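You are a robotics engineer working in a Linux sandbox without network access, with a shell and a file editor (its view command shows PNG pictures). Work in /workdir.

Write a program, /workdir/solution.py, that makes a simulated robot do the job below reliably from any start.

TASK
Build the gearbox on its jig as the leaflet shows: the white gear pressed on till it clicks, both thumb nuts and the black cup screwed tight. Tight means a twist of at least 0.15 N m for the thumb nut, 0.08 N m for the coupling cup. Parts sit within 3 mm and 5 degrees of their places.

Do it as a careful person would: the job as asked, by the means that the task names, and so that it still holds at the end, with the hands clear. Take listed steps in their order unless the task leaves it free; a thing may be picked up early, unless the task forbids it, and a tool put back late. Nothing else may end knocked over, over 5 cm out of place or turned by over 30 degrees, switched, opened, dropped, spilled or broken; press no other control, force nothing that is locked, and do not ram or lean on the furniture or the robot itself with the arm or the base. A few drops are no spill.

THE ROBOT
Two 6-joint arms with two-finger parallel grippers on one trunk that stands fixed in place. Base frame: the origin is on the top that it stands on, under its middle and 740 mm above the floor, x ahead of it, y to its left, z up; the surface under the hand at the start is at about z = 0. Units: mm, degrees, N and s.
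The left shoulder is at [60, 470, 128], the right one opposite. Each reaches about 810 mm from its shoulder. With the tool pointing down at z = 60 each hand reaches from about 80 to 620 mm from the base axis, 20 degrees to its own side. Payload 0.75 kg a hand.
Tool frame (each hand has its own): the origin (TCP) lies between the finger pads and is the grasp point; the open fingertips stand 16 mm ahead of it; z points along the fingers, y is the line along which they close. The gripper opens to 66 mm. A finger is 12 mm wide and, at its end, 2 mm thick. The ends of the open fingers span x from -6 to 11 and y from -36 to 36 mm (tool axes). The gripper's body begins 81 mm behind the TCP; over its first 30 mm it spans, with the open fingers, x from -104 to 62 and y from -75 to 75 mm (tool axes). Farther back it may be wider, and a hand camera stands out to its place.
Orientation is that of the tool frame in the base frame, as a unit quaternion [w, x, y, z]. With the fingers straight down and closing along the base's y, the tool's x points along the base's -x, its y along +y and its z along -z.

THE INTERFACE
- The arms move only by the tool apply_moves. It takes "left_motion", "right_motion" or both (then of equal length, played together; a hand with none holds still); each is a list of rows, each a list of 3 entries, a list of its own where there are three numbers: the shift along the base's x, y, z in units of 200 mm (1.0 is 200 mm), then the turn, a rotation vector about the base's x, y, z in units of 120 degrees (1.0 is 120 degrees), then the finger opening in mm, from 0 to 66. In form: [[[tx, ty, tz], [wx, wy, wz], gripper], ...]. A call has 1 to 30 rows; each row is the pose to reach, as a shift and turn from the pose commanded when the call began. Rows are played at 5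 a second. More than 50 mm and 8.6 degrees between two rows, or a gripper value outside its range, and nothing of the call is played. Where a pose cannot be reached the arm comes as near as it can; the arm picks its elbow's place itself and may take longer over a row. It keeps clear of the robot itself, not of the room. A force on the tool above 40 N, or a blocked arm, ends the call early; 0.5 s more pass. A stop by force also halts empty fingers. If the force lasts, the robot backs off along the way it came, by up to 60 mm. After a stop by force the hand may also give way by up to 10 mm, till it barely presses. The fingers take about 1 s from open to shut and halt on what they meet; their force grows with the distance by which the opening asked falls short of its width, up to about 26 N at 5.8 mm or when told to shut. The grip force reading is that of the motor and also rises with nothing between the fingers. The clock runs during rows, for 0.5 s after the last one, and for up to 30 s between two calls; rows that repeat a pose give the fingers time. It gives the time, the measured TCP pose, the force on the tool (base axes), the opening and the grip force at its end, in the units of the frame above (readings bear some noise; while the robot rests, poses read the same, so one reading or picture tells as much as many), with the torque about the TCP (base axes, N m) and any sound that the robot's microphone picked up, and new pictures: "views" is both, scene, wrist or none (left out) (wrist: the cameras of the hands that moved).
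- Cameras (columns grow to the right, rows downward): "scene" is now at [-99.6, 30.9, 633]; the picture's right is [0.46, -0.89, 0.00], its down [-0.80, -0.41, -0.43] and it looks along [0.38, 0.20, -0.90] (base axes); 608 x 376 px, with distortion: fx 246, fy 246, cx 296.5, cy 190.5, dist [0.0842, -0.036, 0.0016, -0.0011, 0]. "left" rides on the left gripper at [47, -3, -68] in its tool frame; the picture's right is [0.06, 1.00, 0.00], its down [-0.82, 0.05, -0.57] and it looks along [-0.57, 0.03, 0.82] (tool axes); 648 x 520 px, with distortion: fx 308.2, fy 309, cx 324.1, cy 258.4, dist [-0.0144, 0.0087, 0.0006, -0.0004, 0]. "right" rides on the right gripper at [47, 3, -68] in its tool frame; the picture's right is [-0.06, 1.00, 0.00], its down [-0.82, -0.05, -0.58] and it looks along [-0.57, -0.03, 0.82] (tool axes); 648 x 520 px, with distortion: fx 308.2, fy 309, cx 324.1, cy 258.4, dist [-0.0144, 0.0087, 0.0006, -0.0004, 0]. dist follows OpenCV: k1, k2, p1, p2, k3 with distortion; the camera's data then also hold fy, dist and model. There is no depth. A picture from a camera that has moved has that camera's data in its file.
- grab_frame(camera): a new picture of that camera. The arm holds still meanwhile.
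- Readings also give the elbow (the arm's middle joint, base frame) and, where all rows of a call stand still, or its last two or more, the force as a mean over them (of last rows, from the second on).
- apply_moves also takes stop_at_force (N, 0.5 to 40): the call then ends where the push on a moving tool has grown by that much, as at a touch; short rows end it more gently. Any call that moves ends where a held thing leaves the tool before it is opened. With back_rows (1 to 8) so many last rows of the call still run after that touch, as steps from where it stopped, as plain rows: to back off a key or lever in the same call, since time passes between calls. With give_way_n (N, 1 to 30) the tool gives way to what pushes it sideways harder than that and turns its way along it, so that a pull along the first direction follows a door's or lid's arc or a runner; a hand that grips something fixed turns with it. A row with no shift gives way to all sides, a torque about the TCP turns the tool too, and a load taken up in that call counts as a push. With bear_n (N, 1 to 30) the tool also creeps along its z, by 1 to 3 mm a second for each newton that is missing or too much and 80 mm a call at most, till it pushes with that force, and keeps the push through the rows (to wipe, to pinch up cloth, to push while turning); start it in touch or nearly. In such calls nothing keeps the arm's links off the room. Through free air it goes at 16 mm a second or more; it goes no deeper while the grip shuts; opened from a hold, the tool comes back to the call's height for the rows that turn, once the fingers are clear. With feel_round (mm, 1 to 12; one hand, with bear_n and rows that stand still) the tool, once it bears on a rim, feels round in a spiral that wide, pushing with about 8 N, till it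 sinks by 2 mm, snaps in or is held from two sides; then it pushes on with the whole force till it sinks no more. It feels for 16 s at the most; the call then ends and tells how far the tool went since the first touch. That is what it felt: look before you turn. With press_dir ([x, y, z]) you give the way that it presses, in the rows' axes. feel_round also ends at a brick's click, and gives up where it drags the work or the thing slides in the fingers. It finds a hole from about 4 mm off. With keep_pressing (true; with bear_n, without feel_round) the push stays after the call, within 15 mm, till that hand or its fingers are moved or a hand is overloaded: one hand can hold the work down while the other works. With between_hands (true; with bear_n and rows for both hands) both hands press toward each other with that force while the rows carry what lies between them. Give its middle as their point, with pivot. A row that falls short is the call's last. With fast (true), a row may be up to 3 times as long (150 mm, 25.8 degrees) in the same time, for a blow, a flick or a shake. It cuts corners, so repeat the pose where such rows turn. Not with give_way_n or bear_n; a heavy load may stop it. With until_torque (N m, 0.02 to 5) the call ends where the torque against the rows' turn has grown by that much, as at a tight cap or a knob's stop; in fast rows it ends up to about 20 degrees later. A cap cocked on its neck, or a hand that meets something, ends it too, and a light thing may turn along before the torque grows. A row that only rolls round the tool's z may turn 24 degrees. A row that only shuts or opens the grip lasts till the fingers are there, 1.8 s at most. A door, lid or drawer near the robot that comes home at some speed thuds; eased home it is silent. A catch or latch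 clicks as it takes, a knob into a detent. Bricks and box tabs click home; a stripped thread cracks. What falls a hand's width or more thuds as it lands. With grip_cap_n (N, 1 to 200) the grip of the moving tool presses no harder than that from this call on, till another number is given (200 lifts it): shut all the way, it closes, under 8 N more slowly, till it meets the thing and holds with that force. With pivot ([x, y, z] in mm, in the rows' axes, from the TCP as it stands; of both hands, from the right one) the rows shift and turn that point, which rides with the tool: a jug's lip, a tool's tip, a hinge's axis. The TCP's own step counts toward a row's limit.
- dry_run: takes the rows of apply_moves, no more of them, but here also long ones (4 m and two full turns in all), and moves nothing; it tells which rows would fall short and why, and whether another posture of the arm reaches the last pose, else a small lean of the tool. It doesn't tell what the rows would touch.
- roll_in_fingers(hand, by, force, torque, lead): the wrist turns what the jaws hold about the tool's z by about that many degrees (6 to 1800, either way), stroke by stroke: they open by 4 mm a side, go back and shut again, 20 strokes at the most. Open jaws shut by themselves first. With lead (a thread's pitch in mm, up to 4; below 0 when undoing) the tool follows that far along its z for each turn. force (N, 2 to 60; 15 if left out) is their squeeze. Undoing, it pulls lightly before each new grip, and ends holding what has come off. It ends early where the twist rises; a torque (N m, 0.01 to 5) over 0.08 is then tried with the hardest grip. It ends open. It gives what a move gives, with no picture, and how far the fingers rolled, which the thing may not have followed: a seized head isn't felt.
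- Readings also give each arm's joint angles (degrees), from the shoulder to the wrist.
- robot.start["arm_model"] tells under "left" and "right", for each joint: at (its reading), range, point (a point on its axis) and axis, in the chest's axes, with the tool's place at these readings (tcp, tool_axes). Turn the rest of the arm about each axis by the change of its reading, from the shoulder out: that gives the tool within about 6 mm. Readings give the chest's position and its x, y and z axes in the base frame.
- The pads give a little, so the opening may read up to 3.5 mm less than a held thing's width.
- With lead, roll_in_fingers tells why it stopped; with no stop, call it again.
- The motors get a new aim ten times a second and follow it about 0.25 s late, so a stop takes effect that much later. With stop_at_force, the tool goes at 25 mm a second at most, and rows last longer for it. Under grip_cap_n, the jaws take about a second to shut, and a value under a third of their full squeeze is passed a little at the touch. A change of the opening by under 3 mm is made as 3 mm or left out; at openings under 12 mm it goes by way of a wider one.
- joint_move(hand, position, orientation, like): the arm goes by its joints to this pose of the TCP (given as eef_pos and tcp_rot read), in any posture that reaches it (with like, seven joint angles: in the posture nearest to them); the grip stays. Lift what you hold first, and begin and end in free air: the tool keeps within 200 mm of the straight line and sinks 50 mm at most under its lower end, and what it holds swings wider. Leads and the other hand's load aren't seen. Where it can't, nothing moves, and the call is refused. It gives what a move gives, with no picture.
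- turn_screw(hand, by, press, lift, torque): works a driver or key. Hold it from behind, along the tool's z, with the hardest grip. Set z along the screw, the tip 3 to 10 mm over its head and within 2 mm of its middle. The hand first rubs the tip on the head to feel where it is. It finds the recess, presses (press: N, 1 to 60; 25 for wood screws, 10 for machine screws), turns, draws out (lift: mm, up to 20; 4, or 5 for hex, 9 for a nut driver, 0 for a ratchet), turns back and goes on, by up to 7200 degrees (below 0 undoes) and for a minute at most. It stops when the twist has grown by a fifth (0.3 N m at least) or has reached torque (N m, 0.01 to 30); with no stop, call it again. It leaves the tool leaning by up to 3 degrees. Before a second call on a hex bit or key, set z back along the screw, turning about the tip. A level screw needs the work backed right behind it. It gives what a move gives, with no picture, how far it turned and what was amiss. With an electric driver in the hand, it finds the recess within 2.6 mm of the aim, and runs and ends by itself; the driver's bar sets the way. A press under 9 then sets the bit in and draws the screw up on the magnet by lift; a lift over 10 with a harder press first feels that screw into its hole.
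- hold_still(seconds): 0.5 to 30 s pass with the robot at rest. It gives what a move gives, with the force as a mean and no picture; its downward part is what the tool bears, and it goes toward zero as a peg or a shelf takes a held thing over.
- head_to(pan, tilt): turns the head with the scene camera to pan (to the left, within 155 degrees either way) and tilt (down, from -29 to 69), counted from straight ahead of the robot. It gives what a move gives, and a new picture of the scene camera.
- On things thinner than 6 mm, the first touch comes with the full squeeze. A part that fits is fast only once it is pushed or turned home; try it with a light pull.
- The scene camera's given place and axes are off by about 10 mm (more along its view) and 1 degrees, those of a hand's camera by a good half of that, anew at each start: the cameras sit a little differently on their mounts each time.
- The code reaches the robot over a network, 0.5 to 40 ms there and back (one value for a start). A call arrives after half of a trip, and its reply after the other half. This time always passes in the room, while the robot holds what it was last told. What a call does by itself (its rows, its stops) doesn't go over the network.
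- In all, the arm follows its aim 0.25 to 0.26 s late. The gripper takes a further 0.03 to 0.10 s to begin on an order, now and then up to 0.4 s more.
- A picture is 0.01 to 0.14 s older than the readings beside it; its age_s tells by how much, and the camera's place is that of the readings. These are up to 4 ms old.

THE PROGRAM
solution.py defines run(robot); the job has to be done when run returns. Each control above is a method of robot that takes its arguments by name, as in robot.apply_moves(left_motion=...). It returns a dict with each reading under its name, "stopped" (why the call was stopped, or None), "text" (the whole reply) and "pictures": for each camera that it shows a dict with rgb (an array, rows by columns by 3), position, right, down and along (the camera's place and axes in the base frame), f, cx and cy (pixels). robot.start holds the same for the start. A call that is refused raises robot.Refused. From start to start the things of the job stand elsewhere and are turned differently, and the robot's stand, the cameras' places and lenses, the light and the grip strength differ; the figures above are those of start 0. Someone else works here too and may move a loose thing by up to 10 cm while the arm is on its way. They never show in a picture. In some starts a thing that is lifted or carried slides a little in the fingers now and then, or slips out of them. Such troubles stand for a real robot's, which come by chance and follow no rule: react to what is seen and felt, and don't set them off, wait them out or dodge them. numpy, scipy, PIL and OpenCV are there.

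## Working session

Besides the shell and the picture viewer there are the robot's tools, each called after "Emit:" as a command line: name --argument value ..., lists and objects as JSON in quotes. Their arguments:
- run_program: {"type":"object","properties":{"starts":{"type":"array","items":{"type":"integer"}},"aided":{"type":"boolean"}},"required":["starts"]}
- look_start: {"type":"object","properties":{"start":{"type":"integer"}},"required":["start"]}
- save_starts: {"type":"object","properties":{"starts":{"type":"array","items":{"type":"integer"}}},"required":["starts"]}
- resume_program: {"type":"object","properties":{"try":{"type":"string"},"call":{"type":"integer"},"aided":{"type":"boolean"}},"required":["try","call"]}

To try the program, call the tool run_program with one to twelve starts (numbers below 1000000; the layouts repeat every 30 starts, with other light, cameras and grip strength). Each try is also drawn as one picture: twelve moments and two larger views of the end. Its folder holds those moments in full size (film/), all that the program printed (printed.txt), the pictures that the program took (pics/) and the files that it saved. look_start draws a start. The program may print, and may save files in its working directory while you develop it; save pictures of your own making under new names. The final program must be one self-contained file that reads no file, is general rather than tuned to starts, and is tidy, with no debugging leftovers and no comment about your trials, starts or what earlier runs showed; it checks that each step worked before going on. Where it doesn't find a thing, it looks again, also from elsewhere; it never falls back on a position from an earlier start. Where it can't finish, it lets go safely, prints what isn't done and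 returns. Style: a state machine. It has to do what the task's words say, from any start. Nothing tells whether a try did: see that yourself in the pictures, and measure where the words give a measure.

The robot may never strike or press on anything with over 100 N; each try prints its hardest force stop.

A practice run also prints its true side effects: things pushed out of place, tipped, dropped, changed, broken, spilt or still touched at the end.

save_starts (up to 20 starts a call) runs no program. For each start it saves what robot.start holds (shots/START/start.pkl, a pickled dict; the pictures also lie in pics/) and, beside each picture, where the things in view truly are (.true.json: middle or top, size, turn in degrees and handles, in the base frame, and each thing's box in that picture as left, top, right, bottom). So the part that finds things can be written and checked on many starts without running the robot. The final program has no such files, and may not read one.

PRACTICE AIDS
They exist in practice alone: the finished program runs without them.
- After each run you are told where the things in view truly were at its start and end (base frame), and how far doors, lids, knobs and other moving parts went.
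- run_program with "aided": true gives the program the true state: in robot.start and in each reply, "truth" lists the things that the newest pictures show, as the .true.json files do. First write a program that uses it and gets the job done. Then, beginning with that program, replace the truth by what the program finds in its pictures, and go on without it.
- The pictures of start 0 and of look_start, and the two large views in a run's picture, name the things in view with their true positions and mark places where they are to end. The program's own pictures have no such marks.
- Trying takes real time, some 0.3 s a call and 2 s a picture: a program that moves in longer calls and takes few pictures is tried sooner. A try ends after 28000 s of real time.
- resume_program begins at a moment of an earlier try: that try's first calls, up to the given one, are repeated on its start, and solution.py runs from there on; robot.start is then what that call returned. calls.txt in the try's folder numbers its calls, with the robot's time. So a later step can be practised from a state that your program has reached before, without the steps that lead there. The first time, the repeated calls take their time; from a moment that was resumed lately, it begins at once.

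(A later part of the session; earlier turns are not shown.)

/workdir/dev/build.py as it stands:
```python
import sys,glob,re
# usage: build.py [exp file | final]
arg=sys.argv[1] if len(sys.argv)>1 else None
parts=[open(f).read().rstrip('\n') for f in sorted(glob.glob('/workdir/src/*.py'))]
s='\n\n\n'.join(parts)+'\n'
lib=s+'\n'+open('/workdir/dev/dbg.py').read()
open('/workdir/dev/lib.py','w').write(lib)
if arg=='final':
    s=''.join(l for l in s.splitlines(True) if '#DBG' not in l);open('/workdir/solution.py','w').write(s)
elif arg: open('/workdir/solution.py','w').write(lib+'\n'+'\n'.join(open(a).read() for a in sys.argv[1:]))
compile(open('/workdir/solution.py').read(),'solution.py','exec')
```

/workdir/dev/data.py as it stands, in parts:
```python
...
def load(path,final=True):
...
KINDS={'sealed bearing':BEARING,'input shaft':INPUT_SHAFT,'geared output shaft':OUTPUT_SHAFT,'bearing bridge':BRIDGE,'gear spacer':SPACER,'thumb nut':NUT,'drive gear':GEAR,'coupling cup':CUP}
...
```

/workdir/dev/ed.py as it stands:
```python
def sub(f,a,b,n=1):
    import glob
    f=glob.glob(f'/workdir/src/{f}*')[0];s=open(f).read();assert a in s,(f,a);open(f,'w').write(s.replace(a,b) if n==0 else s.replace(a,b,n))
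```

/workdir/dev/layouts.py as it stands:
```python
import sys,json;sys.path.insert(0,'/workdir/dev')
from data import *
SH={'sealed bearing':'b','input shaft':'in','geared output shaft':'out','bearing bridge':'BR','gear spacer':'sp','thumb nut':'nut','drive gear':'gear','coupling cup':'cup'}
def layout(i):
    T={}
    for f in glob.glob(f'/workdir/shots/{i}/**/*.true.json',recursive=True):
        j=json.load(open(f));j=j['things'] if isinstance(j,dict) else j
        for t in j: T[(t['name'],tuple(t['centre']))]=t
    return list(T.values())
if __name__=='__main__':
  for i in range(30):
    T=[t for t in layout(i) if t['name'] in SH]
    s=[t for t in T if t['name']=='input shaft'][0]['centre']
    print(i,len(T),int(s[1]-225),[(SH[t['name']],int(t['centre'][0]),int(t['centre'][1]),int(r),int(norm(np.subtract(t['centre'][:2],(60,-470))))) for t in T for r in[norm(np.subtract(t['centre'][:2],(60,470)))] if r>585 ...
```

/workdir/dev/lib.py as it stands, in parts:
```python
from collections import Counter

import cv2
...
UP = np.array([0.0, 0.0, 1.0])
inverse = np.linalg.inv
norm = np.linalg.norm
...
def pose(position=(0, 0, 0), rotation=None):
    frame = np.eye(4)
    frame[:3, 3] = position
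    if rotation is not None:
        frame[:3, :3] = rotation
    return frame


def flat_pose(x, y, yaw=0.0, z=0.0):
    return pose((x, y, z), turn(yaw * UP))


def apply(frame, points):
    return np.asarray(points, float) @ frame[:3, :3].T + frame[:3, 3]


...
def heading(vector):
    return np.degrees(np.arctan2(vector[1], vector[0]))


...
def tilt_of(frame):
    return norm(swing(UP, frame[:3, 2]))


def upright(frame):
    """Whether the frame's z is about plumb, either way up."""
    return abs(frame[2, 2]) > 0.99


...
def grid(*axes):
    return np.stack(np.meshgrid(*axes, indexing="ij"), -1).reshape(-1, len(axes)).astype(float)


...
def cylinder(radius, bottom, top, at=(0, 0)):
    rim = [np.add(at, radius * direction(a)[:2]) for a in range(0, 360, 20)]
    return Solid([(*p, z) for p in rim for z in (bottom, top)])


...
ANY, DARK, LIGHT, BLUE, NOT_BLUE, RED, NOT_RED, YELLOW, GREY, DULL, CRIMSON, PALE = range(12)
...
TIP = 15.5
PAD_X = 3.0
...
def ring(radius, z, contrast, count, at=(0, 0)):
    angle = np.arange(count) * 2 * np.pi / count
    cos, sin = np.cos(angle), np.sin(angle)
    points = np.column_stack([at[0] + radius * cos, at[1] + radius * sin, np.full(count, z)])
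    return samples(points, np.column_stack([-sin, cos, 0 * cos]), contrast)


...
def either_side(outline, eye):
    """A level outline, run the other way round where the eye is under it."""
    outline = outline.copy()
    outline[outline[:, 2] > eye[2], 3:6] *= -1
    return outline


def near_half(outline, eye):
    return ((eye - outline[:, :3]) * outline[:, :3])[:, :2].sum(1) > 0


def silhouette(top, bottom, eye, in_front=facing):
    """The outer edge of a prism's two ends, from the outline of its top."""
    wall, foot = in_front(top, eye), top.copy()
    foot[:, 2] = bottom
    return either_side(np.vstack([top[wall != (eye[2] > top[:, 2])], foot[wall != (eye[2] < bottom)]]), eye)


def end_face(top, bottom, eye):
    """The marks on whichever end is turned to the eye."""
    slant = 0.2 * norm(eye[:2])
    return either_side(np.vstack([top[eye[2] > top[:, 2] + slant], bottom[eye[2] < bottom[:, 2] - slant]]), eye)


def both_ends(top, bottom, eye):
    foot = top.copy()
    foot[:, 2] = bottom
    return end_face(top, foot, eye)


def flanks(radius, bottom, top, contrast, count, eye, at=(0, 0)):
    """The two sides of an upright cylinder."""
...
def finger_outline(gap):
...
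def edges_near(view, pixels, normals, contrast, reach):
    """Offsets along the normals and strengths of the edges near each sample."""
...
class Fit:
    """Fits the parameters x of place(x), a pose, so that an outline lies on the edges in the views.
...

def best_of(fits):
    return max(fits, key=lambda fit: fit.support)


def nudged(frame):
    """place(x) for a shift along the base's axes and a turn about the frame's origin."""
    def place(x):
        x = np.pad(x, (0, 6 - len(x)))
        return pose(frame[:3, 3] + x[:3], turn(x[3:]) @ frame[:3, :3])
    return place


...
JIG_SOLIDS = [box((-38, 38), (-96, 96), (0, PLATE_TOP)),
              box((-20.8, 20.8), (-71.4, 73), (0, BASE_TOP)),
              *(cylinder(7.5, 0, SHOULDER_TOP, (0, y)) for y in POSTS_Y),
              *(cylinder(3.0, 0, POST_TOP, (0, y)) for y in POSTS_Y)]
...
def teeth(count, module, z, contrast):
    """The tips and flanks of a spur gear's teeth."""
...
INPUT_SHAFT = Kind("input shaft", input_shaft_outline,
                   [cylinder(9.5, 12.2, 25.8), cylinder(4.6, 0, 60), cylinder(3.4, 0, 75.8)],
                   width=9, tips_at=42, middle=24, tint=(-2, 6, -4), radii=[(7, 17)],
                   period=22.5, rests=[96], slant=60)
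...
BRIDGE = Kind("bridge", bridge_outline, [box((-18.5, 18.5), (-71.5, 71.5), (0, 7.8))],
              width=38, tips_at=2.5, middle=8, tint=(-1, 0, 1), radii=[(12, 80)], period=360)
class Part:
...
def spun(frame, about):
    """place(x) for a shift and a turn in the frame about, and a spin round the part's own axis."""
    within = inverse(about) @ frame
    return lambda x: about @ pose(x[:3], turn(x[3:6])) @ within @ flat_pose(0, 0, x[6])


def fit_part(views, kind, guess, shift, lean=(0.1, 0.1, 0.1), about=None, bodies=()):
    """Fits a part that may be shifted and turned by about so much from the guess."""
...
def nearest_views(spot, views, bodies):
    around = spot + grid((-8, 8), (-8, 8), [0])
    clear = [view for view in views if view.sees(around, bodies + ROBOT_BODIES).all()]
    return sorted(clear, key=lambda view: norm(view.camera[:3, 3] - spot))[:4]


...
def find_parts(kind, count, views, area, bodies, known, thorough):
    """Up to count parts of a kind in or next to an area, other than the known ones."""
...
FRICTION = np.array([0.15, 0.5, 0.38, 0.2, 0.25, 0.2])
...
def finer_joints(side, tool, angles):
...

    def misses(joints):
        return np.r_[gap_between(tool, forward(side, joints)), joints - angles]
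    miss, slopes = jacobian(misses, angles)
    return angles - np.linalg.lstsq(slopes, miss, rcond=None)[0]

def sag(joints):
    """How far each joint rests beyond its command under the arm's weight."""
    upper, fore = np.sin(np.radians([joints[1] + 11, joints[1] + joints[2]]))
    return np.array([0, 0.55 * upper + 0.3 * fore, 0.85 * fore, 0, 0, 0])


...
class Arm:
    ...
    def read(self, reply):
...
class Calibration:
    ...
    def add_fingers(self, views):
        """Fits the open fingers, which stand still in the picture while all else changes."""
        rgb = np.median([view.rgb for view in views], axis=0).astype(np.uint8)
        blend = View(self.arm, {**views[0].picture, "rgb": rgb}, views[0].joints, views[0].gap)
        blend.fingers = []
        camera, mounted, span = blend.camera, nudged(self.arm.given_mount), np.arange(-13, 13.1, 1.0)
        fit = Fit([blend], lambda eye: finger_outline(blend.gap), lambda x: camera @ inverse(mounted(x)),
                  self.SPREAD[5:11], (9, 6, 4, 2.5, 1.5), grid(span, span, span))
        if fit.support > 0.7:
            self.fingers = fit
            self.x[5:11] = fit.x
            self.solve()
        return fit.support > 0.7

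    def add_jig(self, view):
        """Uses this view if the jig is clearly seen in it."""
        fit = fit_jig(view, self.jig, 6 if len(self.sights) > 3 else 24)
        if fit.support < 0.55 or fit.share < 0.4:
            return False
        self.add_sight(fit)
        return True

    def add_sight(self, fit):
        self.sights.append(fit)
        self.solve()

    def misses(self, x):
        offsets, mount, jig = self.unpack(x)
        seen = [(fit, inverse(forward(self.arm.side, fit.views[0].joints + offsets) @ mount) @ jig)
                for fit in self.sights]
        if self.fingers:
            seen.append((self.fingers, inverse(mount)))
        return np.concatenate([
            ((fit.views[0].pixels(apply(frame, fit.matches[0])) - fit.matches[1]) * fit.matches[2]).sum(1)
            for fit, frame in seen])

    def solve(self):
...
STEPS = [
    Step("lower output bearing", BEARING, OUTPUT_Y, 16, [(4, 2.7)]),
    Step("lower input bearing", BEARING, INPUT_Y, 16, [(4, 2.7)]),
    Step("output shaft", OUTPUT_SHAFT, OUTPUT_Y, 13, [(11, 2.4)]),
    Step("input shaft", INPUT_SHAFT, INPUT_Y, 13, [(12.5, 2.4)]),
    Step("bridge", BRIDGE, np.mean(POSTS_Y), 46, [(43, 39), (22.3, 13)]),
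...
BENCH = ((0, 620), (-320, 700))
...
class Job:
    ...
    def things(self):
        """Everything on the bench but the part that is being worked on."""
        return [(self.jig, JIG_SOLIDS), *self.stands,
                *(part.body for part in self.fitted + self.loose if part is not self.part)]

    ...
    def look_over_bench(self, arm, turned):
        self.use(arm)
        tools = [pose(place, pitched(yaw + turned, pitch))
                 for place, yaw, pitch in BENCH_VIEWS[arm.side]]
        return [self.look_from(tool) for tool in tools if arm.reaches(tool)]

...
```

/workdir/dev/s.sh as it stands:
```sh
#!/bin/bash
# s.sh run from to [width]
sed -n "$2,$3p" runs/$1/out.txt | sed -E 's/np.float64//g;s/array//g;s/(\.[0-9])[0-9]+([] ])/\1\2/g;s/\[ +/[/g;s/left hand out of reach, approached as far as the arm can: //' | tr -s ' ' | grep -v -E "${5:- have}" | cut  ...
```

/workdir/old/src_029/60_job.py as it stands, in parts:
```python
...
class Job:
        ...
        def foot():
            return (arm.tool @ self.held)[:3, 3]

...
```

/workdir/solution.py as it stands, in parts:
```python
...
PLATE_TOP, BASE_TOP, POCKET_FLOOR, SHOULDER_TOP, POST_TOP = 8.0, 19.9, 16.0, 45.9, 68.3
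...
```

View /workdir/v/a.png

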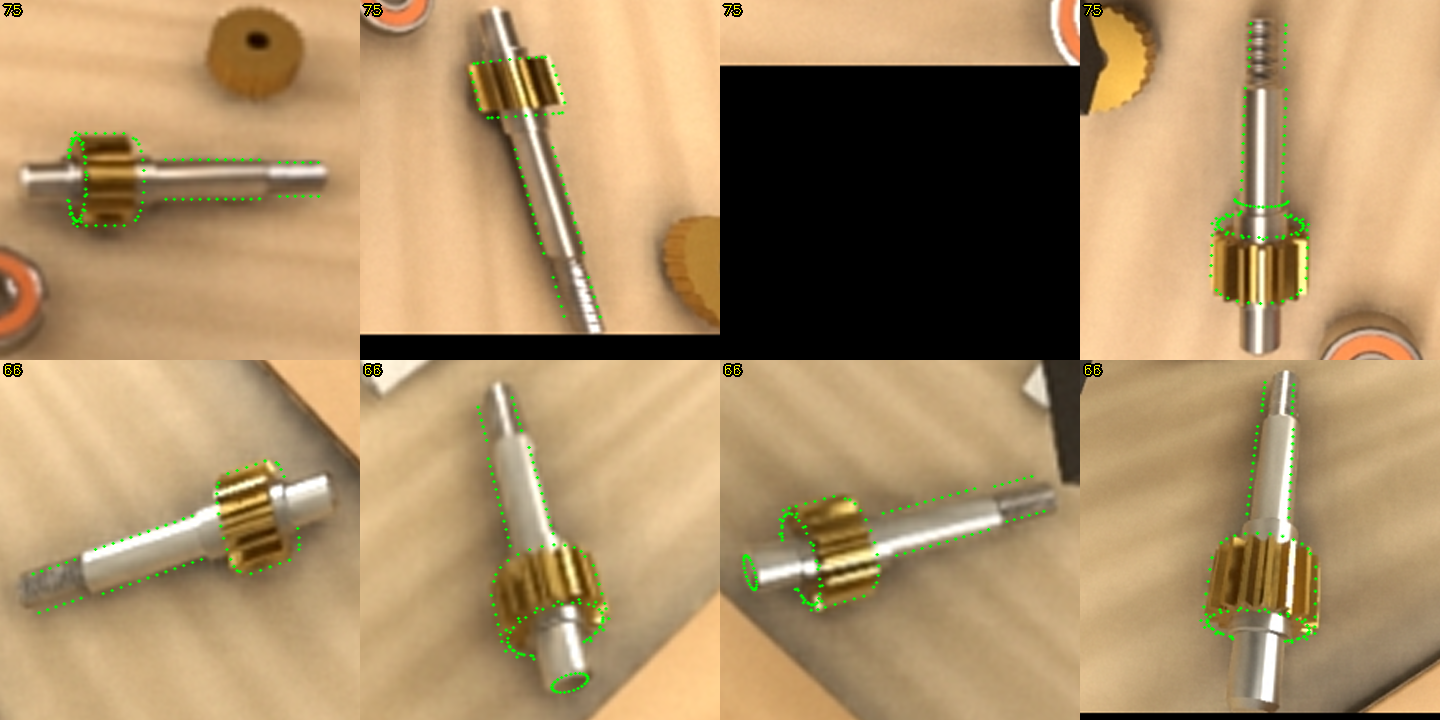

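```bash
cd /workdir && export OMP_NUM_THREADS=1; cat > dev/t30.py <<'E'
import sys,time;sys.path.insert(0,'dev')
from data import *
import lib
D=pickle.load(open('dev/lying.pkl','rb'));k=INPUT_SHAFT;K={k.name:k for k in KINDS.values()}
def new(eye):
    steps = np.vstack([ring(6.25, 31.9, LIGHT, 40), ring(4.97, 59.9, ANY, 24)])
    top = np.vstack([ring(3.6, 76.1, ANY, 24), steps[near_half(steps, eye)]])
    if eye[2] > norm(eye[:2]):
        return np.vstack([teeth(16, 1.255, 26.3, ANY), flanks(11.15, 12, 26, ANY, 5, eye), top, flanks(4.15, 61, 75, GREY, 6, eye)])
    C=eval(sys.argv[1])
    return np.vstack([flanks(11.15, 12, 26, YELLOW, 7, eye), silhouette(ring(10, 26, YELLOW, 24), 12, eye),
                      silhouette(ring(3.6, 76, C, 16), 0, eye), flanks(3.95, 0, 9, C, 4, eye),
                      flanks(4.8, 32, 60, C, 12, eye), flanks(3.6, 61, 75, C, 6, eye)])
if sys.argv[1]!='old': k.outline=new
for e in D:
    if e['t']['tilt']<20: continue
    st=e['st'];bodies=[(st['jig'],JIG_SOLIDS)]+[(p[1],K[p[0]].solids) for p in st['fitted']];known=[Part(K[p[0]],p[1]) for p in st['loose']+st['fitted'] if p[0]!=k.name]
    sp=apply(st['part'][1],24*UP);t0=time.time()
    ps=find_parts(k,1,e['V'],[(x-160,x+160) for x in sp[:2]],bodies,known,True);s=''
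    for p in ps:
        s=f"{(apply(p.pose,37.9*UP)-e['c']).round()} h{heading(p.pose[:3,2]):.0f} t{tilt_of(p.pose):.0f} {p.support:.2f}"
        for v in e['C']:
            f=fit_part([v],k,p.pose,(8,8,4),(.5,.5,6),bodies=bodies);s+=f" close {(apply(f.pose,37.9*UP)-e['c']).round()} {f.support:.2f}"
    print(sys.argv[1],e['run'],e['call'],len(nearest_views(e['c'],e['V'],bodies)),s,round(time.time()-t0))
E
(python dev/t30.py old; python dev/t30.py ANY) > /tmp/a.txt 2>&1 & python dev/t30.py GREY > /tmp/b.txt 2>&1; wait; cat /tmp/a.txt /tmp/b.txt | tr -s ' '
```

```text
Still running in the background as job /tmp/bash_jobs.1000/f1ba0242e1b3 (pid 12216).
```

```bash
cat /tmp/a.txt /tmp/b.txt | tr -s ' '; uptime; ps aux --sort=-%cpu | head -4 | cut -c1-150
```

```text
 16:15:48 up 16:31,  0 users,  load average: 3.58, 3.36, 2.33
USER       PID %CPU %MEM    VSZ   RSS TTY      STAT START   TIME COMMAND
root     10615  0.8  0.0      0     0 ?        I    12:45   1:47 [kdamond.0]
```

```bash
cd /workdir && awk 'length>100 && !/#DBG/ {print FILENAME":"FNR": "$0}' src/*.py | sed 's/src\///;s/_[a-z]*.py//'
```

```text
20:60:     return either_side(np.vstack([top[wall != (eye[2] > top[:, 2])], foot[wall != (eye[2] < bottom)]]), eye)
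20:66:     return either_side(np.vstack([top[eye[2] > top[:, 2] + slant], bottom[eye[2] < bottom[:, 2] - slant]]), eye)
20:204:     def __init__(self, views, outline_for, place, spread, reaches, trials=None, solids=(), bodies=()):
20:217:         """For each view the visible samples, their pixels, normals and motion with each parameter."""
20:227:                 motion = [view.pixels(apply(to_camera @ (frame + 1e-3 * slope), outline[seen, :3])) - pixels
20:236:             places, step = pixels[:, None] + np.swapaxes(motion @ trials.T, 1, 2), 1.3 * normals[:, None]
20:243:         sights = [(outline, pixels, normals, motion, *edges_near(view, pixels, normals, outline[:, 6], reach))
20:262:         self.matches = [a[hits] for a in (outline[:, :3], pixels + found[:, None] * normals, normals)]
35:40:     return np.vstack([drum(9.8, 0, 28, DARK, 48, eye), end_face(ring(6.6, 28, DARK, 24), ring(4.2, 0, DARK, 24), eye)])
35:85:         self.name, self.outline, self.solids, self.width, self.tips_at = name, outline, solids, width, tips_at
35:122: OUTPUT_SHAFT = Kind("output shaft", output_shaft_outline, [cylinder(26.5, 14.2, 23.8), cylinder(4.6, 0, 55.8)],
35:158:     fits = [Fit(views, kind.outline, spun(guess @ flat_pose(0, 0, spin), about), [*shift, *lean, 10 if toothed else 0.1],
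40:159:         """Comes to the goal with a dying tremor, which leaves the joints clear of their friction."""
40:189:         commands[:, 1] = (self.joints - sag(self.joints) + FRICTION)[1] + np.linspace(0, angle, len(commands))
40:260:         camera, mounted, span = blend.camera, nudged(self.arm.given_mount), np.arange(-13, 13.1, 1.0)
40:261:         fit = Fit([blend], lambda eye: finger_outline(blend.gap), lambda x: camera @ inverse(mounted(x)),
40:288:             ((fit.views[0].pixels(apply(frame, fit.matches[0])) - fit.matches[1]) * fit.matches[2]).sum(1)
40:296:             self.x = self.x - np.linalg.solve(weighted @ slopes + prior, weighted @ misses + prior @ self.x)
50:54:     tool = pose(apply(part.pose, (kind.tips_at + depth) * UP) - axes @ (PAD_X, 0, TIP - depth), axes)
50:79:     corners = np.vstack([apply(frame, solid.corners) for frame, solids in bodies for solid in solids])
60:103:                 self.loose += find_parts(kind, missing, views, area, hiding, self.loose + self.fitted,
60:365:             views = self.look_over_bench(self.right, turned) + self.look_over_bench(self.left, turned)
```

```bash
cd /workdir && export OMP_NUM_THREADS=1; cp -r src old/src_041; python - <<'E'
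import sys;sys.path.insert(0,'dev')
from ed import sub
sub('10','from collections import Counter\n','''"""Builds the gearbox on its jig.

Both arms first measure their own errors against the jig with their hand cameras and find the parts.
The state machine in Job then takes each part through pick, fit and check, and on to press or screw
where the leaflet asks for it. The left hand does the fitting. The right one fetches what lies out
of the left one's reach, and holds the white gear while the cup is tightened. A part that has moved,
fallen or tipped is searched for, stood up and taken again.

Lengths are in mm, angles in degrees, and poses are 4 x 4 matrices in the base frame.
"""

from collections import Counter
''')
sub('20','''    return either_side(np.vstack([top[wall != (eye[2] > top[:, 2])], foot[wall != (eye[2] < bottom)]]), eye)
''','''    edges = [top[wall != (eye[2] > top[:, 2])], foot[wall != (eye[2] < bottom)]]
    return either_side(np.vstack(edges), eye)
''')
sub('20','''    return either_side(np.vstack([top[eye[2] > top[:, 2] + slant], bottom[eye[2] < bottom[:, 2] - slant]]), eye)
''','''    marks = [top[eye[2] > top[:, 2] + slant], bottom[eye[2] < bottom[:, 2] - slant]]
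    return either_side(np.vstack(marks), eye)
''')
sub('20','''spread, reaches, trials=None, solids=(), bodies=()):''','''spread, reaches,
                 trials=None, solids=(), bodies=()):''')
sub('20','"""For each view the visible samples, their pixels, normals and motion with each parameter."""','"""Each view\'s visible samples, their pixels, normals and motion with each parameter."""')
sub('20','''                motion = [view.pixels(apply(to_camera @ (frame + 1e-3 * slope), outline[seen, :3])) - pixels
                          for slope in np.moveaxis(slopes, 2, 0)]
''','''                motion = [view.pixels(apply(to_camera @ moved, outline[seen, :3])) - pixels
                          for moved in frame + 1e-3 * np.moveaxis(slopes, 2, 0)]
''')
sub('20','''            places, step = pixels[:, None] + np.swapaxes(motion @ trials.T, 1, 2), 1.3 * normals[:, None]
''','''            places = pixels[:, None] + np.swapaxes(motion @ trials.T, 1, 2)
            step = 1.3 * normals[:, None]
''')
sub('20','''        sights = [(outline, pixels, normals, motion, *edges_near(view, pixels, normals, outline[:, 6], reach))
''','''        sights = [(outline, pixels, normals, motion,
                   *edges_near(view, pixels, normals, outline[:, 6], reach))
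''')
sub('20','''        self.matches = [a[hits] for a in (outline[:, :3], pixels + found[:, None] * normals, normals)]
''','''        self.matches = outline[hits, :3], (pixels + found[:, None] * normals)[hits], normals[hits]
''')
sub('35','''DARK, 48, eye), end_face(ring(6.6''','''DARK, 48, eye),
                      end_face(ring(6.6''')
sub('35','''        self.name, self.outline, self.solids, self.width, self.tips_at = name, outline, solids, width, tips_at
''','''        self.name, self.outline, self.solids = name, outline, solids
        self.width, self.tips_at = width, tips_at
''')
sub('35','''output_shaft_outline, [cylinder(26.5''','''output_shaft_outline,
                    [cylinder(26.5''')
sub('35','''    fits = [Fit(views, kind.outline, spun(guess @ flat_pose(0, 0, spin), about), [*shift, *lean, 10 if toothed else 0.1],
                (4, 3, 2, 1.5), trials, kind.solids, bodies)
            for spin in (np.arange(0, kind.period - 1, 7.5) if toothed else [0])]
    return best_of(fits)
''','''    spread = [*shift, *lean, 10 if toothed else 0.1]
    return best_of(Fit(views, kind.outline, spun(guess @ flat_pose(0, 0, spin), about), spread,
                       (4, 3, 2, 1.5), trials, kind.solids, bodies)
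                   for spin in (np.arange(0, kind.period - 1, 7.5) if toothed else [0]))
''')
sub('40','which leaves the joints clear of their friction.','which frees the joints of their friction.')
sub('40','''        commands[:, 1] = (self.joints - sag(self.joints) + FRICTION)[1] + np.linspace(0, angle, len(commands))
''','''        start = (self.joints - sag(self.joints) + FRICTION)[1]
        commands[:, 1] = np.linspace(start, start + angle, len(commands))
''')
sub('40','''        camera, mounted, span = blend.camera, nudged(self.arm.given_mount), np.arange(-13, 13.1, 1.0)
        fit = Fit([blend], lambda eye: finger_outline(blend.gap), lambda x: camera @ inverse(mounted(x)),
                  self.SPREAD[5:11], (9, 6, 4, 2.5, 1.5), grid(span, span, span))
''','''        camera, mounted, span = blend.camera, nudged(self.arm.given_mount), range(-13, 14)
        fit = Fit([blend], lambda eye: finger_outline(blend.gap),
                  lambda x: camera @ inverse(mounted(x)),
                  self.SPREAD[5:11], (9, 6, 4, 2.5, 1.5), grid(span, span, span))
''')
sub('40','''            self.solve()
        return fit.support > 0.7
''','''            self.solve()
''')
sub('40','''        if fit.support < 0.55 or fit.share < 0.4:
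            return False
        self.add_sight(fit)
        return True
''','''        if fit.support >= 0.55 and fit.share >= 0.4:
            self.add_sight(fit)
''')
sub('40','''        return np.concatenate([
            ((fit.views[0].pixels(apply(frame, fit.matches[0])) - fit.matches[1]) * fit.matches[2]).sum(1)
            for fit, frame in seen])
''','''        return np.concatenate([fit.misses(frame) for fit, frame in seen])
''')
sub('20','''def best_of(fits):''','''    def misses(self, frame):
        """How many pixels the outline is off the edges found, at this pose in the only view."""
        points, pixels, normals = self.matches
        return ((self.views[0].pixels(apply(frame, points)) - pixels) * normals).sum(1)


def best_of(fits):''')
sub('20','''#DBG


    def misses''','''#DBG

    def misses''')
sub('40','''            self.x = self.x - np.linalg.solve(weighted @ slopes + prior, weighted @ misses + prior @ self.x)
''','''            self.x = self.x - np.linalg.solve(weighted @ slopes + prior,
                                              weighted @ misses + prior @ self.x)
''')
sub('50','''    tool = pose(apply(part.pose, (kind.tips_at + depth) * UP) - axes @ (PAD_X, 0, TIP - depth), axes)
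''','''    middle = apply(part.pose, (kind.tips_at + depth) * UP)
    tool = pose(middle - axes @ (PAD_X, 0, TIP - depth), axes)
''')
sub('50','''    corners = np.vstack([apply(frame, solid.corners) for frame, solids in bodies for solid in solids])
''','''    corners = np.vstack([apply(frame, solid.corners)
                         for frame, solids in bodies for solid in solids])
''')
sub('60','''                self.loose += find_parts(kind, missing, views, area, hiding, self.loose + self.fitted,
                                         thorough=self.surveyed and kind is self.step.kind)
''','''                known, thorough = self.loose + self.fitted, self.surveyed and kind is self.step.kind
                self.loose += find_parts(kind, missing, views, area, hiding, known, thorough)
''')
sub('60','''            views = self.look_over_bench(self.right, turned) + self.look_over_bench(self.left, turned)
''','''            views = self.look_over_bench(self.right, turned)
            views += self.look_over_bench(self.left, turned)
''')
E
cat /tmp/a.txt /tmp/b.txt | tr -s ' '; n=$(grep -n "row 1 steps" runs/041_start70/out.txt | cut -d: -f1); dev/s.sh 041_start70 $((n-32)) $((n+1)) 150 "have [^i]| jig |recover" | grep -v "row 1: the arm would"
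```

```text
[237] ## pick input shaft 689.0
[237] plan left [-27. 241. -113. -182. -1. -39. 0.] 25 input shaft [294. 359. 8.] 96 0.6 | err [-1. 0.2 0.1] tilt 97 [-9.0, 26.0] 
[241] close [(([6.3, -1.4, -7.8, 0. , -0. , -0.7]), (0.53), 17)] input shaft [300. 358. 0.] 96 1.0 | err [5.3 -1. -7.7] tilt 97 [-9.0, 26.0] 
[246] !! ["row 3 (row 3: the arm would meet the robot's body; short by 3.0 mm and 1.0 degrees)"]
[256] SETBACK the fingers don't get down beside the part
[258] ## search input shaft 746.0
[266] have input shaft [294. 360. 8.] 96 0.5 | err [-1.1 0.8 0.1] tilt 97 [-9.0, 26.0] 
[266] ## pick input shaft 764.6
[266] plan left [-27. 241. -112. -182. -1. -36. 0.] 25 input shaft [294. 360. 8.] 96 0.5 | err [-1.1 0.8 0.1] tilt 97 [-9.0, 26.0] 
[269] close [(([9.5, -1.3, -7.9, 0. , 0.1, -0.4]), (0.52), 14)] input shaft [303. 359. 0.] 96 1.0 | err [8.5 -0.4 -7.7] tilt 97 [-9.0, 26.0] 
[270] !! ["row 2 (row 2: the arm would meet the robot's body; short by 7.0 mm and 1.0 degrees)"]
[274] !! ["row 4 (row 4: the arm would meet the robot's body; short by 10.0 mm and 1.0 degrees)"]
[274] SETBACK row 1 steps farther than a row can; nothing moved
```

```bash
cd /workdir && sleep 120; cat /tmp/a.txt /tmp/b.txt | tr -s ' '
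```

```text
(no output)
```

```bash
cd /workdir && export OMP_NUM_THREADS=1; kill -INT 12221 12222; sleep 2; kill -- -$(cat /tmp/bash_jobs.1000/f1ba0242e1b3/pid); sleep 1; cat /tmp/a.txt /tmp/b.txt | grep -E "^(old|GREY)" | tr -s ' '; sed -i 's/bodies,known,True)/bodies,known,len(sys.argv)>2)/' dev/t30.py; (timeout 150 python -u dev/t30.py ANY > /tmp/a.txt 2>&1 & timeout 150 python -u dev/t30.py GREY > /tmp/b.txt 2>&1; wait); cat /tmp/a.txt /tmp/b.txt | tr -s ' '
```

```text
GREY 040_start64 185 4 41
GREY 040_start75 310 3 [-1. 2. 0.] h102 t96 0.59 close [-0. -0. -4.] 0.49 75
GREY 040_start78 230 1 [-1. 1. 0.] h40 t96 0.63 close [0. 2. 2.] 0.43 29
GREY 040_start79 185 2 [1. 0. 0.] h117 t96 0.60 close [-1. 3. 1.] 0.44 51
GREY 041_start61 212 4 97
GREY 041_start61 270 3 [-1. -0. 0.] h-78 t96 0.51 close [ 1. 1. -1.] 0.49 121
GREY 041_start66 225 4 78
GREY 041_start66 269 4 149
GREY 041_start70 170 4 [ 98. -124. -1.] h-121 t96 0.60 68
GREY 041_start70 205 4 [-120. -164. 0.] h-94 t96 0.62 close [-120. -163. 1.] 0.19 108
GREY 041_start71 157 2 [ 0. -2. 0.] h-114 t96 0.51 close [ 2. -2. 0.] 0.45 101
ANY 040_start64 185 4 [-35. -11. 0.] h-162 t96 0.57 close [-29. -10. 4.] 0.60 22
ANY 040_start75 310 3 [1. 1. 0.] h98 t96 0.73 close [-1. -0. -3.] 0.59 19
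ANY 040_start78 230 1 [1. 0. 0.] h34 t96 0.69 close [-0. 0. 2.] 0.72 18
ANY 040_start79 185 2 20
ANY 041_start61 212 4 [ 1. -0. 0.] h39 t96 0.62 close [ 1. -1. -3.] 0.35 18
ANY 041_start61 270 3 [-1. -0. 0.] h-79 t96 0.67 close [-0. 1. -1.] 0.53 27
ANY 041_start66 225 4 [1. 0. 0.] h-31 t96 0.60 close [ 0. 0. -0.] 0.81 14
GREY 040_start64 185 4 22
GREY 040_start75 310 3 [-1. 2. 0.] h102 t96 0.59 close [-0. -0. -4.] 0.49 20
GREY 040_start78 230 1 [-1. 1. 0.] h40 t96 0.63 close [0. 2. 2.] 0.43 18
GREY 040_start79 185 2 [1. 0. 0.] h117 t96 0.60 close [-1. 3. 1.] 0.44 20
GREY 041_start61 212 4 18
GREY 041_start61 270 3 [-1. -0. 0.] h-78 t96 0.51 close [ 1. 1. -1.] 0.49 27
GREY 041_start66 225 4 13
```

```bash
cd /workdir && export OMP_NUM_THREADS=1; python - <<'E'
import sys;sys.path.insert(0,'dev')
from ed import sub
sub('35','''    toothed = 0 < kind.period < 360
''','''    toothed = 0 < kind.period < 360 and (kind is not INPUT_SHAFT or tilt_of(guess) < 70)
''')
sub('50','4 * max(0.0, joints[2] - 157)','10 * max(0.0, joints[2] - 157)')
E
python dev/build.py; python - <<'E'
s=open('/workdir/dev/t30.py').read()
a=s.index("    C=eval");b=s.index("if sys.argv[1]!='old'")
s=s[:a]+'''    mode=sys.argv[1]
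    P=[flanks(11.15, 12, 26, ANY, 7, eye), silhouette(ring(10, 26, YELLOW, 24), 12, eye),
                      silhouette(ring(3.6, 76, ANY, 16), 0, eye), flanks(3.95, 0, 9, ANY, 4, eye),
                      flanks(4.8, 32, 60, ANY, 12, eye), flanks(3.6, 61, 75, GREY, 6, eye)]
    if mode=='B':
        r=np.vstack([ring(10.3,26,ANY,36),ring(10.3,12,ANY,36)]);P.append(r[near_half(r,eye)])
    return np.vstack(P)
lib.LIKELY=.35
'''+s[b:]
open('/workdir/dev/t30.py','w').write(s)
E
(timeout 250 python -u dev/t30.py A > /tmp/a.txt 2>&1 & timeout 250 python -u dev/t30.py B > /tmp/b.txt 2>&1; wait); cat /tmp/a.txt /tmp/b.txt | tr -s ' '
```

```text
A 040_start64 185 4 [ 0. -1. 0.] h15 t96 0.63 close [-4. -2. 3.] 0.38 5
A 040_start75 310 3 [-1. 3. 0.] h101 t96 0.73 close [-1. -1. -6.] 0.64 5
A 040_start78 230 1 [ 2. -3. 0.] h49 t96 0.57 close [-0. 0. 2.] 0.71 5
A 040_start79 185 2 [ 14. -30. 0.] h-40 t96 0.45 close [ 23. -27. -4.] 0.33 6
A 041_start61 212 4 [ 1. -0. 0.] h38 t96 0.61 close [ 1. -2. -5.] 0.38 5
A 041_start61 270 3 [-1. 0. 0.] h-81 t96 0.58 close [-0. 2. -3.] 0.50 7
A 041_start66 225 4 [1. 1. 0.] h-30 t96 0.52 close [ 2. -1. -5.] 0.62 3
A 041_start66 269 4 [ 4. 2. -16.] h13 t96 0.67 6
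A 041_start70 170 4 [113. -91. -1.] h58 t96 0.67 6
A 041_start70 205 4 [-122. -163. 0.] h-102 t96 0.69 close [-130. -156. -5.] 0.24 7
A 041_start71 157 2 [ 2. -0. 0.] h-112 t96 0.69 close [ 3. -0. -2.] 0.50 6
A 041_start74 157 4 [-2. 1. 0.] h-72 t96 0.67 close [-2. 4. -4.] 0.68 8
B 040_start64 185 4 [ 0. -1. 0.] h15 t96 0.62 close [-4. -2. 3.] 0.40 6
B 040_start75 310 3 [1. 1. 0.] h98 t96 0.65 close [ 1. -0. -4.] 0.38 6
B 040_start78 230 1 [1. 0. 0.] h35 t96 0.62 close [-0. 0. 2.] 0.60 6
B 040_start79 185 2 [ 12. -28. 0.] h-40 t96 0.44 close [ 21. -24. -0.] 0.42 7
B 041_start61 212 4 [ 1. -0. 0.] h38 t96 0.57 close [-0. 0. -5.] 0.44 6
B 041_start61 270 3 [-1. -0. 0.] h-80 t96 0.58 close [-0. 1. -2.] 0.45 7
B 041_start66 225 4 [1. 1. 0.] h-29 t96 0.56 close [ 0. 0. -0.] 0.63 3
B 041_start66 269 4 [ 2. -4. -16.] h13 t96 0.65 7
B 041_start70 170 4 [ 97. -123. -1.] h-124 t96 0.73 7
B 041_start70 205 4 [-120. -164. 0.] h-96 t96 0.62 close [-120. -167. -2.] 0.21 8
B 041_start71 157 2 [ 1. -1. 0.] h-116 t96 0.63 close [ 2. 0. -3.] 0.54 7
B 041_start74 157 4 [-2. 1. 0.] h-72 t96 0.68 close [-2. 4. -4.] 0.61 8
```

```bash
cd /workdir && export OMP_NUM_THREADS=1; python - <<'E'
import sys;sys.path.insert(0,'dev')
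from ed import sub
sub('35','''    steps = np.vstack([ring(6.25, 31.9, LIGHT, 40), ring(4.97, 59.9, ANY, 24)])
    top = np.vstack([ring(3.6, 76.1, ANY, 24), steps[near_half(steps, eye)]])
    parts = [both_ends(teeth(16, 1.255, 26.3, ANY), 12, eye), flanks(11.15, 12, 26, ANY, 5, eye),
             end_face(top, ring(3.7, 0, ANY, 24), eye), flanks(4.15, 61, 75, GREY, 6, eye)]
    if norm(eye[:2]) > abs(eye[2]):
        parts += [flanks(4.8, 32, 60, ANY, 12, eye), silhouette(ring(10, 26, YELLOW, 24), 12, eye)]
    return np.vstack(parts)
''','''    if eye[2] > norm(eye[:2]):
        steps = np.vstack([ring(6.25, 31.9, LIGHT, 40), ring(4.97, 59.9, ANY, 24)])
        return np.vstack([teeth(16, 1.255, 26.3, ANY), flanks(11.15, 12, 26, ANY, 5, eye),
                          steps[near_half(steps, eye)], flanks(4.15, 61, 75, GREY, 6, eye),
                          ring(3.6, 76.1, ANY, 24)])
    rims = np.vstack([ring(10.3, z, ANY, 36) for z in (12, 26)])
    return np.vstack([silhouette(ring(10, 26, YELLOW, 24), 12, eye), rims[near_half(rims, eye)],
                      silhouette(ring(3.6, 76, ANY, 16), 0, eye),
                      flanks(3.95, 0, 9, ANY, 4, eye), flanks(11.15, 12, 26, ANY, 7, eye),
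                      flanks(4.8, 32, 60, ANY, 12, eye), flanks(3.6, 61, 75, GREY, 6, eye)])
''')
sub('60','''        lean = (0.5, 0.5, 6 if kind is BRIDGE or not upright(part.pose) else 0.1)
        fits = [fit_part([view], kind, guess, (8, 8, 4), lean, bodies=self.things())
''','''        shift = (8, 8, 4 if upright(part.pose) else 1)
        lean = (0.5, 0.5, 6 if kind is BRIDGE or not upright(part.pose) else 0.1)
        fits = [fit_part([view], kind, guess, shift, lean, bodies=self.things())
''')
E
python dev/build.py; cat > dev/t31.py <<'E'
import sys,time;sys.path.insert(0,'dev')
from data import *
for run in sys.argv[1:]:
    d=load(run);S=sorted(d['states']);b=[c for c in S if d['states'][c]['state']=='pick'][0];st=d['states'][b]
    V=[v for v in d['V'] if v.call<=b]
    for v in V: v.arm.base,v.arm.offsets,v.arm.mount=st['arms'][v.arm.side][:3]
    loose=[];t0=time.time()
    for kind,n in Counter(s.kind for s in STEPS).items(): loose+=find_parts(kind,n,V,BENCH,[(d['jig'],JIG_SOLIDS)],loose,False)
    o=[]
    for p in loose:
        q=min((q for q in st['loose'] if q[0]==p.kind.name),key=lambda q:norm(q[1][:3,3]-p.pose[:3,3]),default=None)
        if q is None or norm(q[1][:3,3]-p.pose[:3,3])>.5 or abs(q[2]-p.support)>.02: o.append(f"{p.kind.name} {norm(q[1][:3,3]-p.pose[:3,3]) if q else -1:.1f} {q[2] if q else 0:.2f}>{p.support:.2f}")
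    print(run,len(st['loose']),len(loose),o,round(time.time()-t0),flush=True)
E
R=($(ls runs | grep ^036_)); (timeout 400 python dev/t31.py ${R[@]:0:6} > /tmp/a.txt 2>&1 & timeout 400 python dev/t31.py ${R[@]:6:6} > /tmp/b.txt 2>&1; wait); cat /tmp/a.txt /tmp/b.txt
```

```text
036_start30 12 12 ['output shaft 1.1 0.80>0.76', 'bridge 1.2 0.97>0.97', 'thumb nut 0.0 0.84>0.98', 'spacer 0.0 0.82>0.77', 'cup 1.1 0.95>0.93'] 35
036_start32 12 12 ['input shaft 0.5 0.79>0.82'] 37
036_start37 12 12 ['input shaft 0.0 0.78>0.81'] 28
036_start40 12 12 ['input shaft 0.0 0.86>0.89'] 29
036_start41 11 11 [] 31
036_start42 12 12 [] 29
036_start43 12 12 ['input shaft 0.1 0.85>0.87'] 30
036_start44 12 12 ['input shaft 0.0 0.84>0.87'] 31
036_start51 12 12 ['input shaft 0.0 0.91>0.94'] 29
036_start54 12 12 [] 33
036_start55 12 12 [] 29
036_start57 12 12 [] 29
```

```bash
cd /workdir && export OMP_NUM_THREADS=1; cat > dev/unused.py <<'E'
import re,ast,collections
s=open('/workdir/solution.py').read();t=ast.parse(s);c=collections.Counter(re.findall(r'[A-Za-z_]\w*',s));names=set()
for n in ast.walk(t):
    if isinstance(n,(ast.FunctionDef,ast.ClassDef)): names.add(n.name)
    if isinstance(n,ast.Name) and isinstance(n.ctx,ast.Store): names.add(n.id)
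    if isinstance(n,ast.Attribute) and isinstance(n.ctx,ast.Store): names.add(n.attr)
    if isinstance(n,ast.arg): names.add(n.arg)
print('once',[n for n in names if c[n]<2])
import builtins
print('undefined',{n.id for n in ast.walk(t) if isinstance(n,ast.Name)}-names-set(dir(builtins))-{'np','cv2','Counter','ConvexHull','Rotation'})
print(len(s.splitlines()),'lines; long',[i+1 for i,l in enumerate(s.splitlines()) if len(l)>100])
print([l.strip() for l in s.splitlines() if '#' in l and '----' not in l])
E
python dev/build.py final; python dev/unused.py; timeout 200 python dev/fake.py 9 2>&1 | cut -c1-200
```

```text
once ['POCKET_FLOOR']
undefined {'setback'}
1916 lines; long []
['# An outline is an array with a row for each sample: point, tangent and contrast.', '# Seen from the camera, the inside lies to the left of the tangent.', "# Its frame lies on the bench under the plate's middle, with the label toward -x.", "# They lean back along the far side of the bench. A leaflet's frame lies in the middle of its foot.", "# A part's frame lies under its middle. The bridge's y runs toward its shorter end.", "fit = moved(0, 0, (0.3, 0.3, 0.3))  # a small part doesn't show so slight a lean", '# Views of the bench: place, yaw and pitch of the tool.', "# Views of the jig: the tool's yaw, the bearing and size of its lean, and the least distance.", 'if tilt > 25 and kind is not BRIDGE:  # it will be taken from the other side next', 'if home and kind is GEAR:  # it clicks only with one side up', "# The margin covers the wrist's friction; it shrinks where the pads keep slipping."]
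9 488 885 34 ok ['bridge', 'second thumb nut', 'white gear', 'black cup'] {}
```

```bash
cd /workdir && export OMP_NUM_THREADS=1; python - <<'E'
import sys;sys.path.insert(0,'dev')
from ed import sub
sub('30','PLATE_TOP, BASE_TOP, POCKET_FLOOR, SHOULDER_TOP, POST_TOP = 8.0, 19.9, 16.0, 45.9, 68.3','PLATE_TOP, BASE_TOP, SHOULDER_TOP, POST_TOP = 8.0, 19.9, 45.9, 68.3')
E
python dev/build.py final; python dev/unused.py | head -3; cp -r src old/src_042; cp solution.py old/solution_042.py
```

```text
once []
undefined {'setback'}
1916 lines; long []
```

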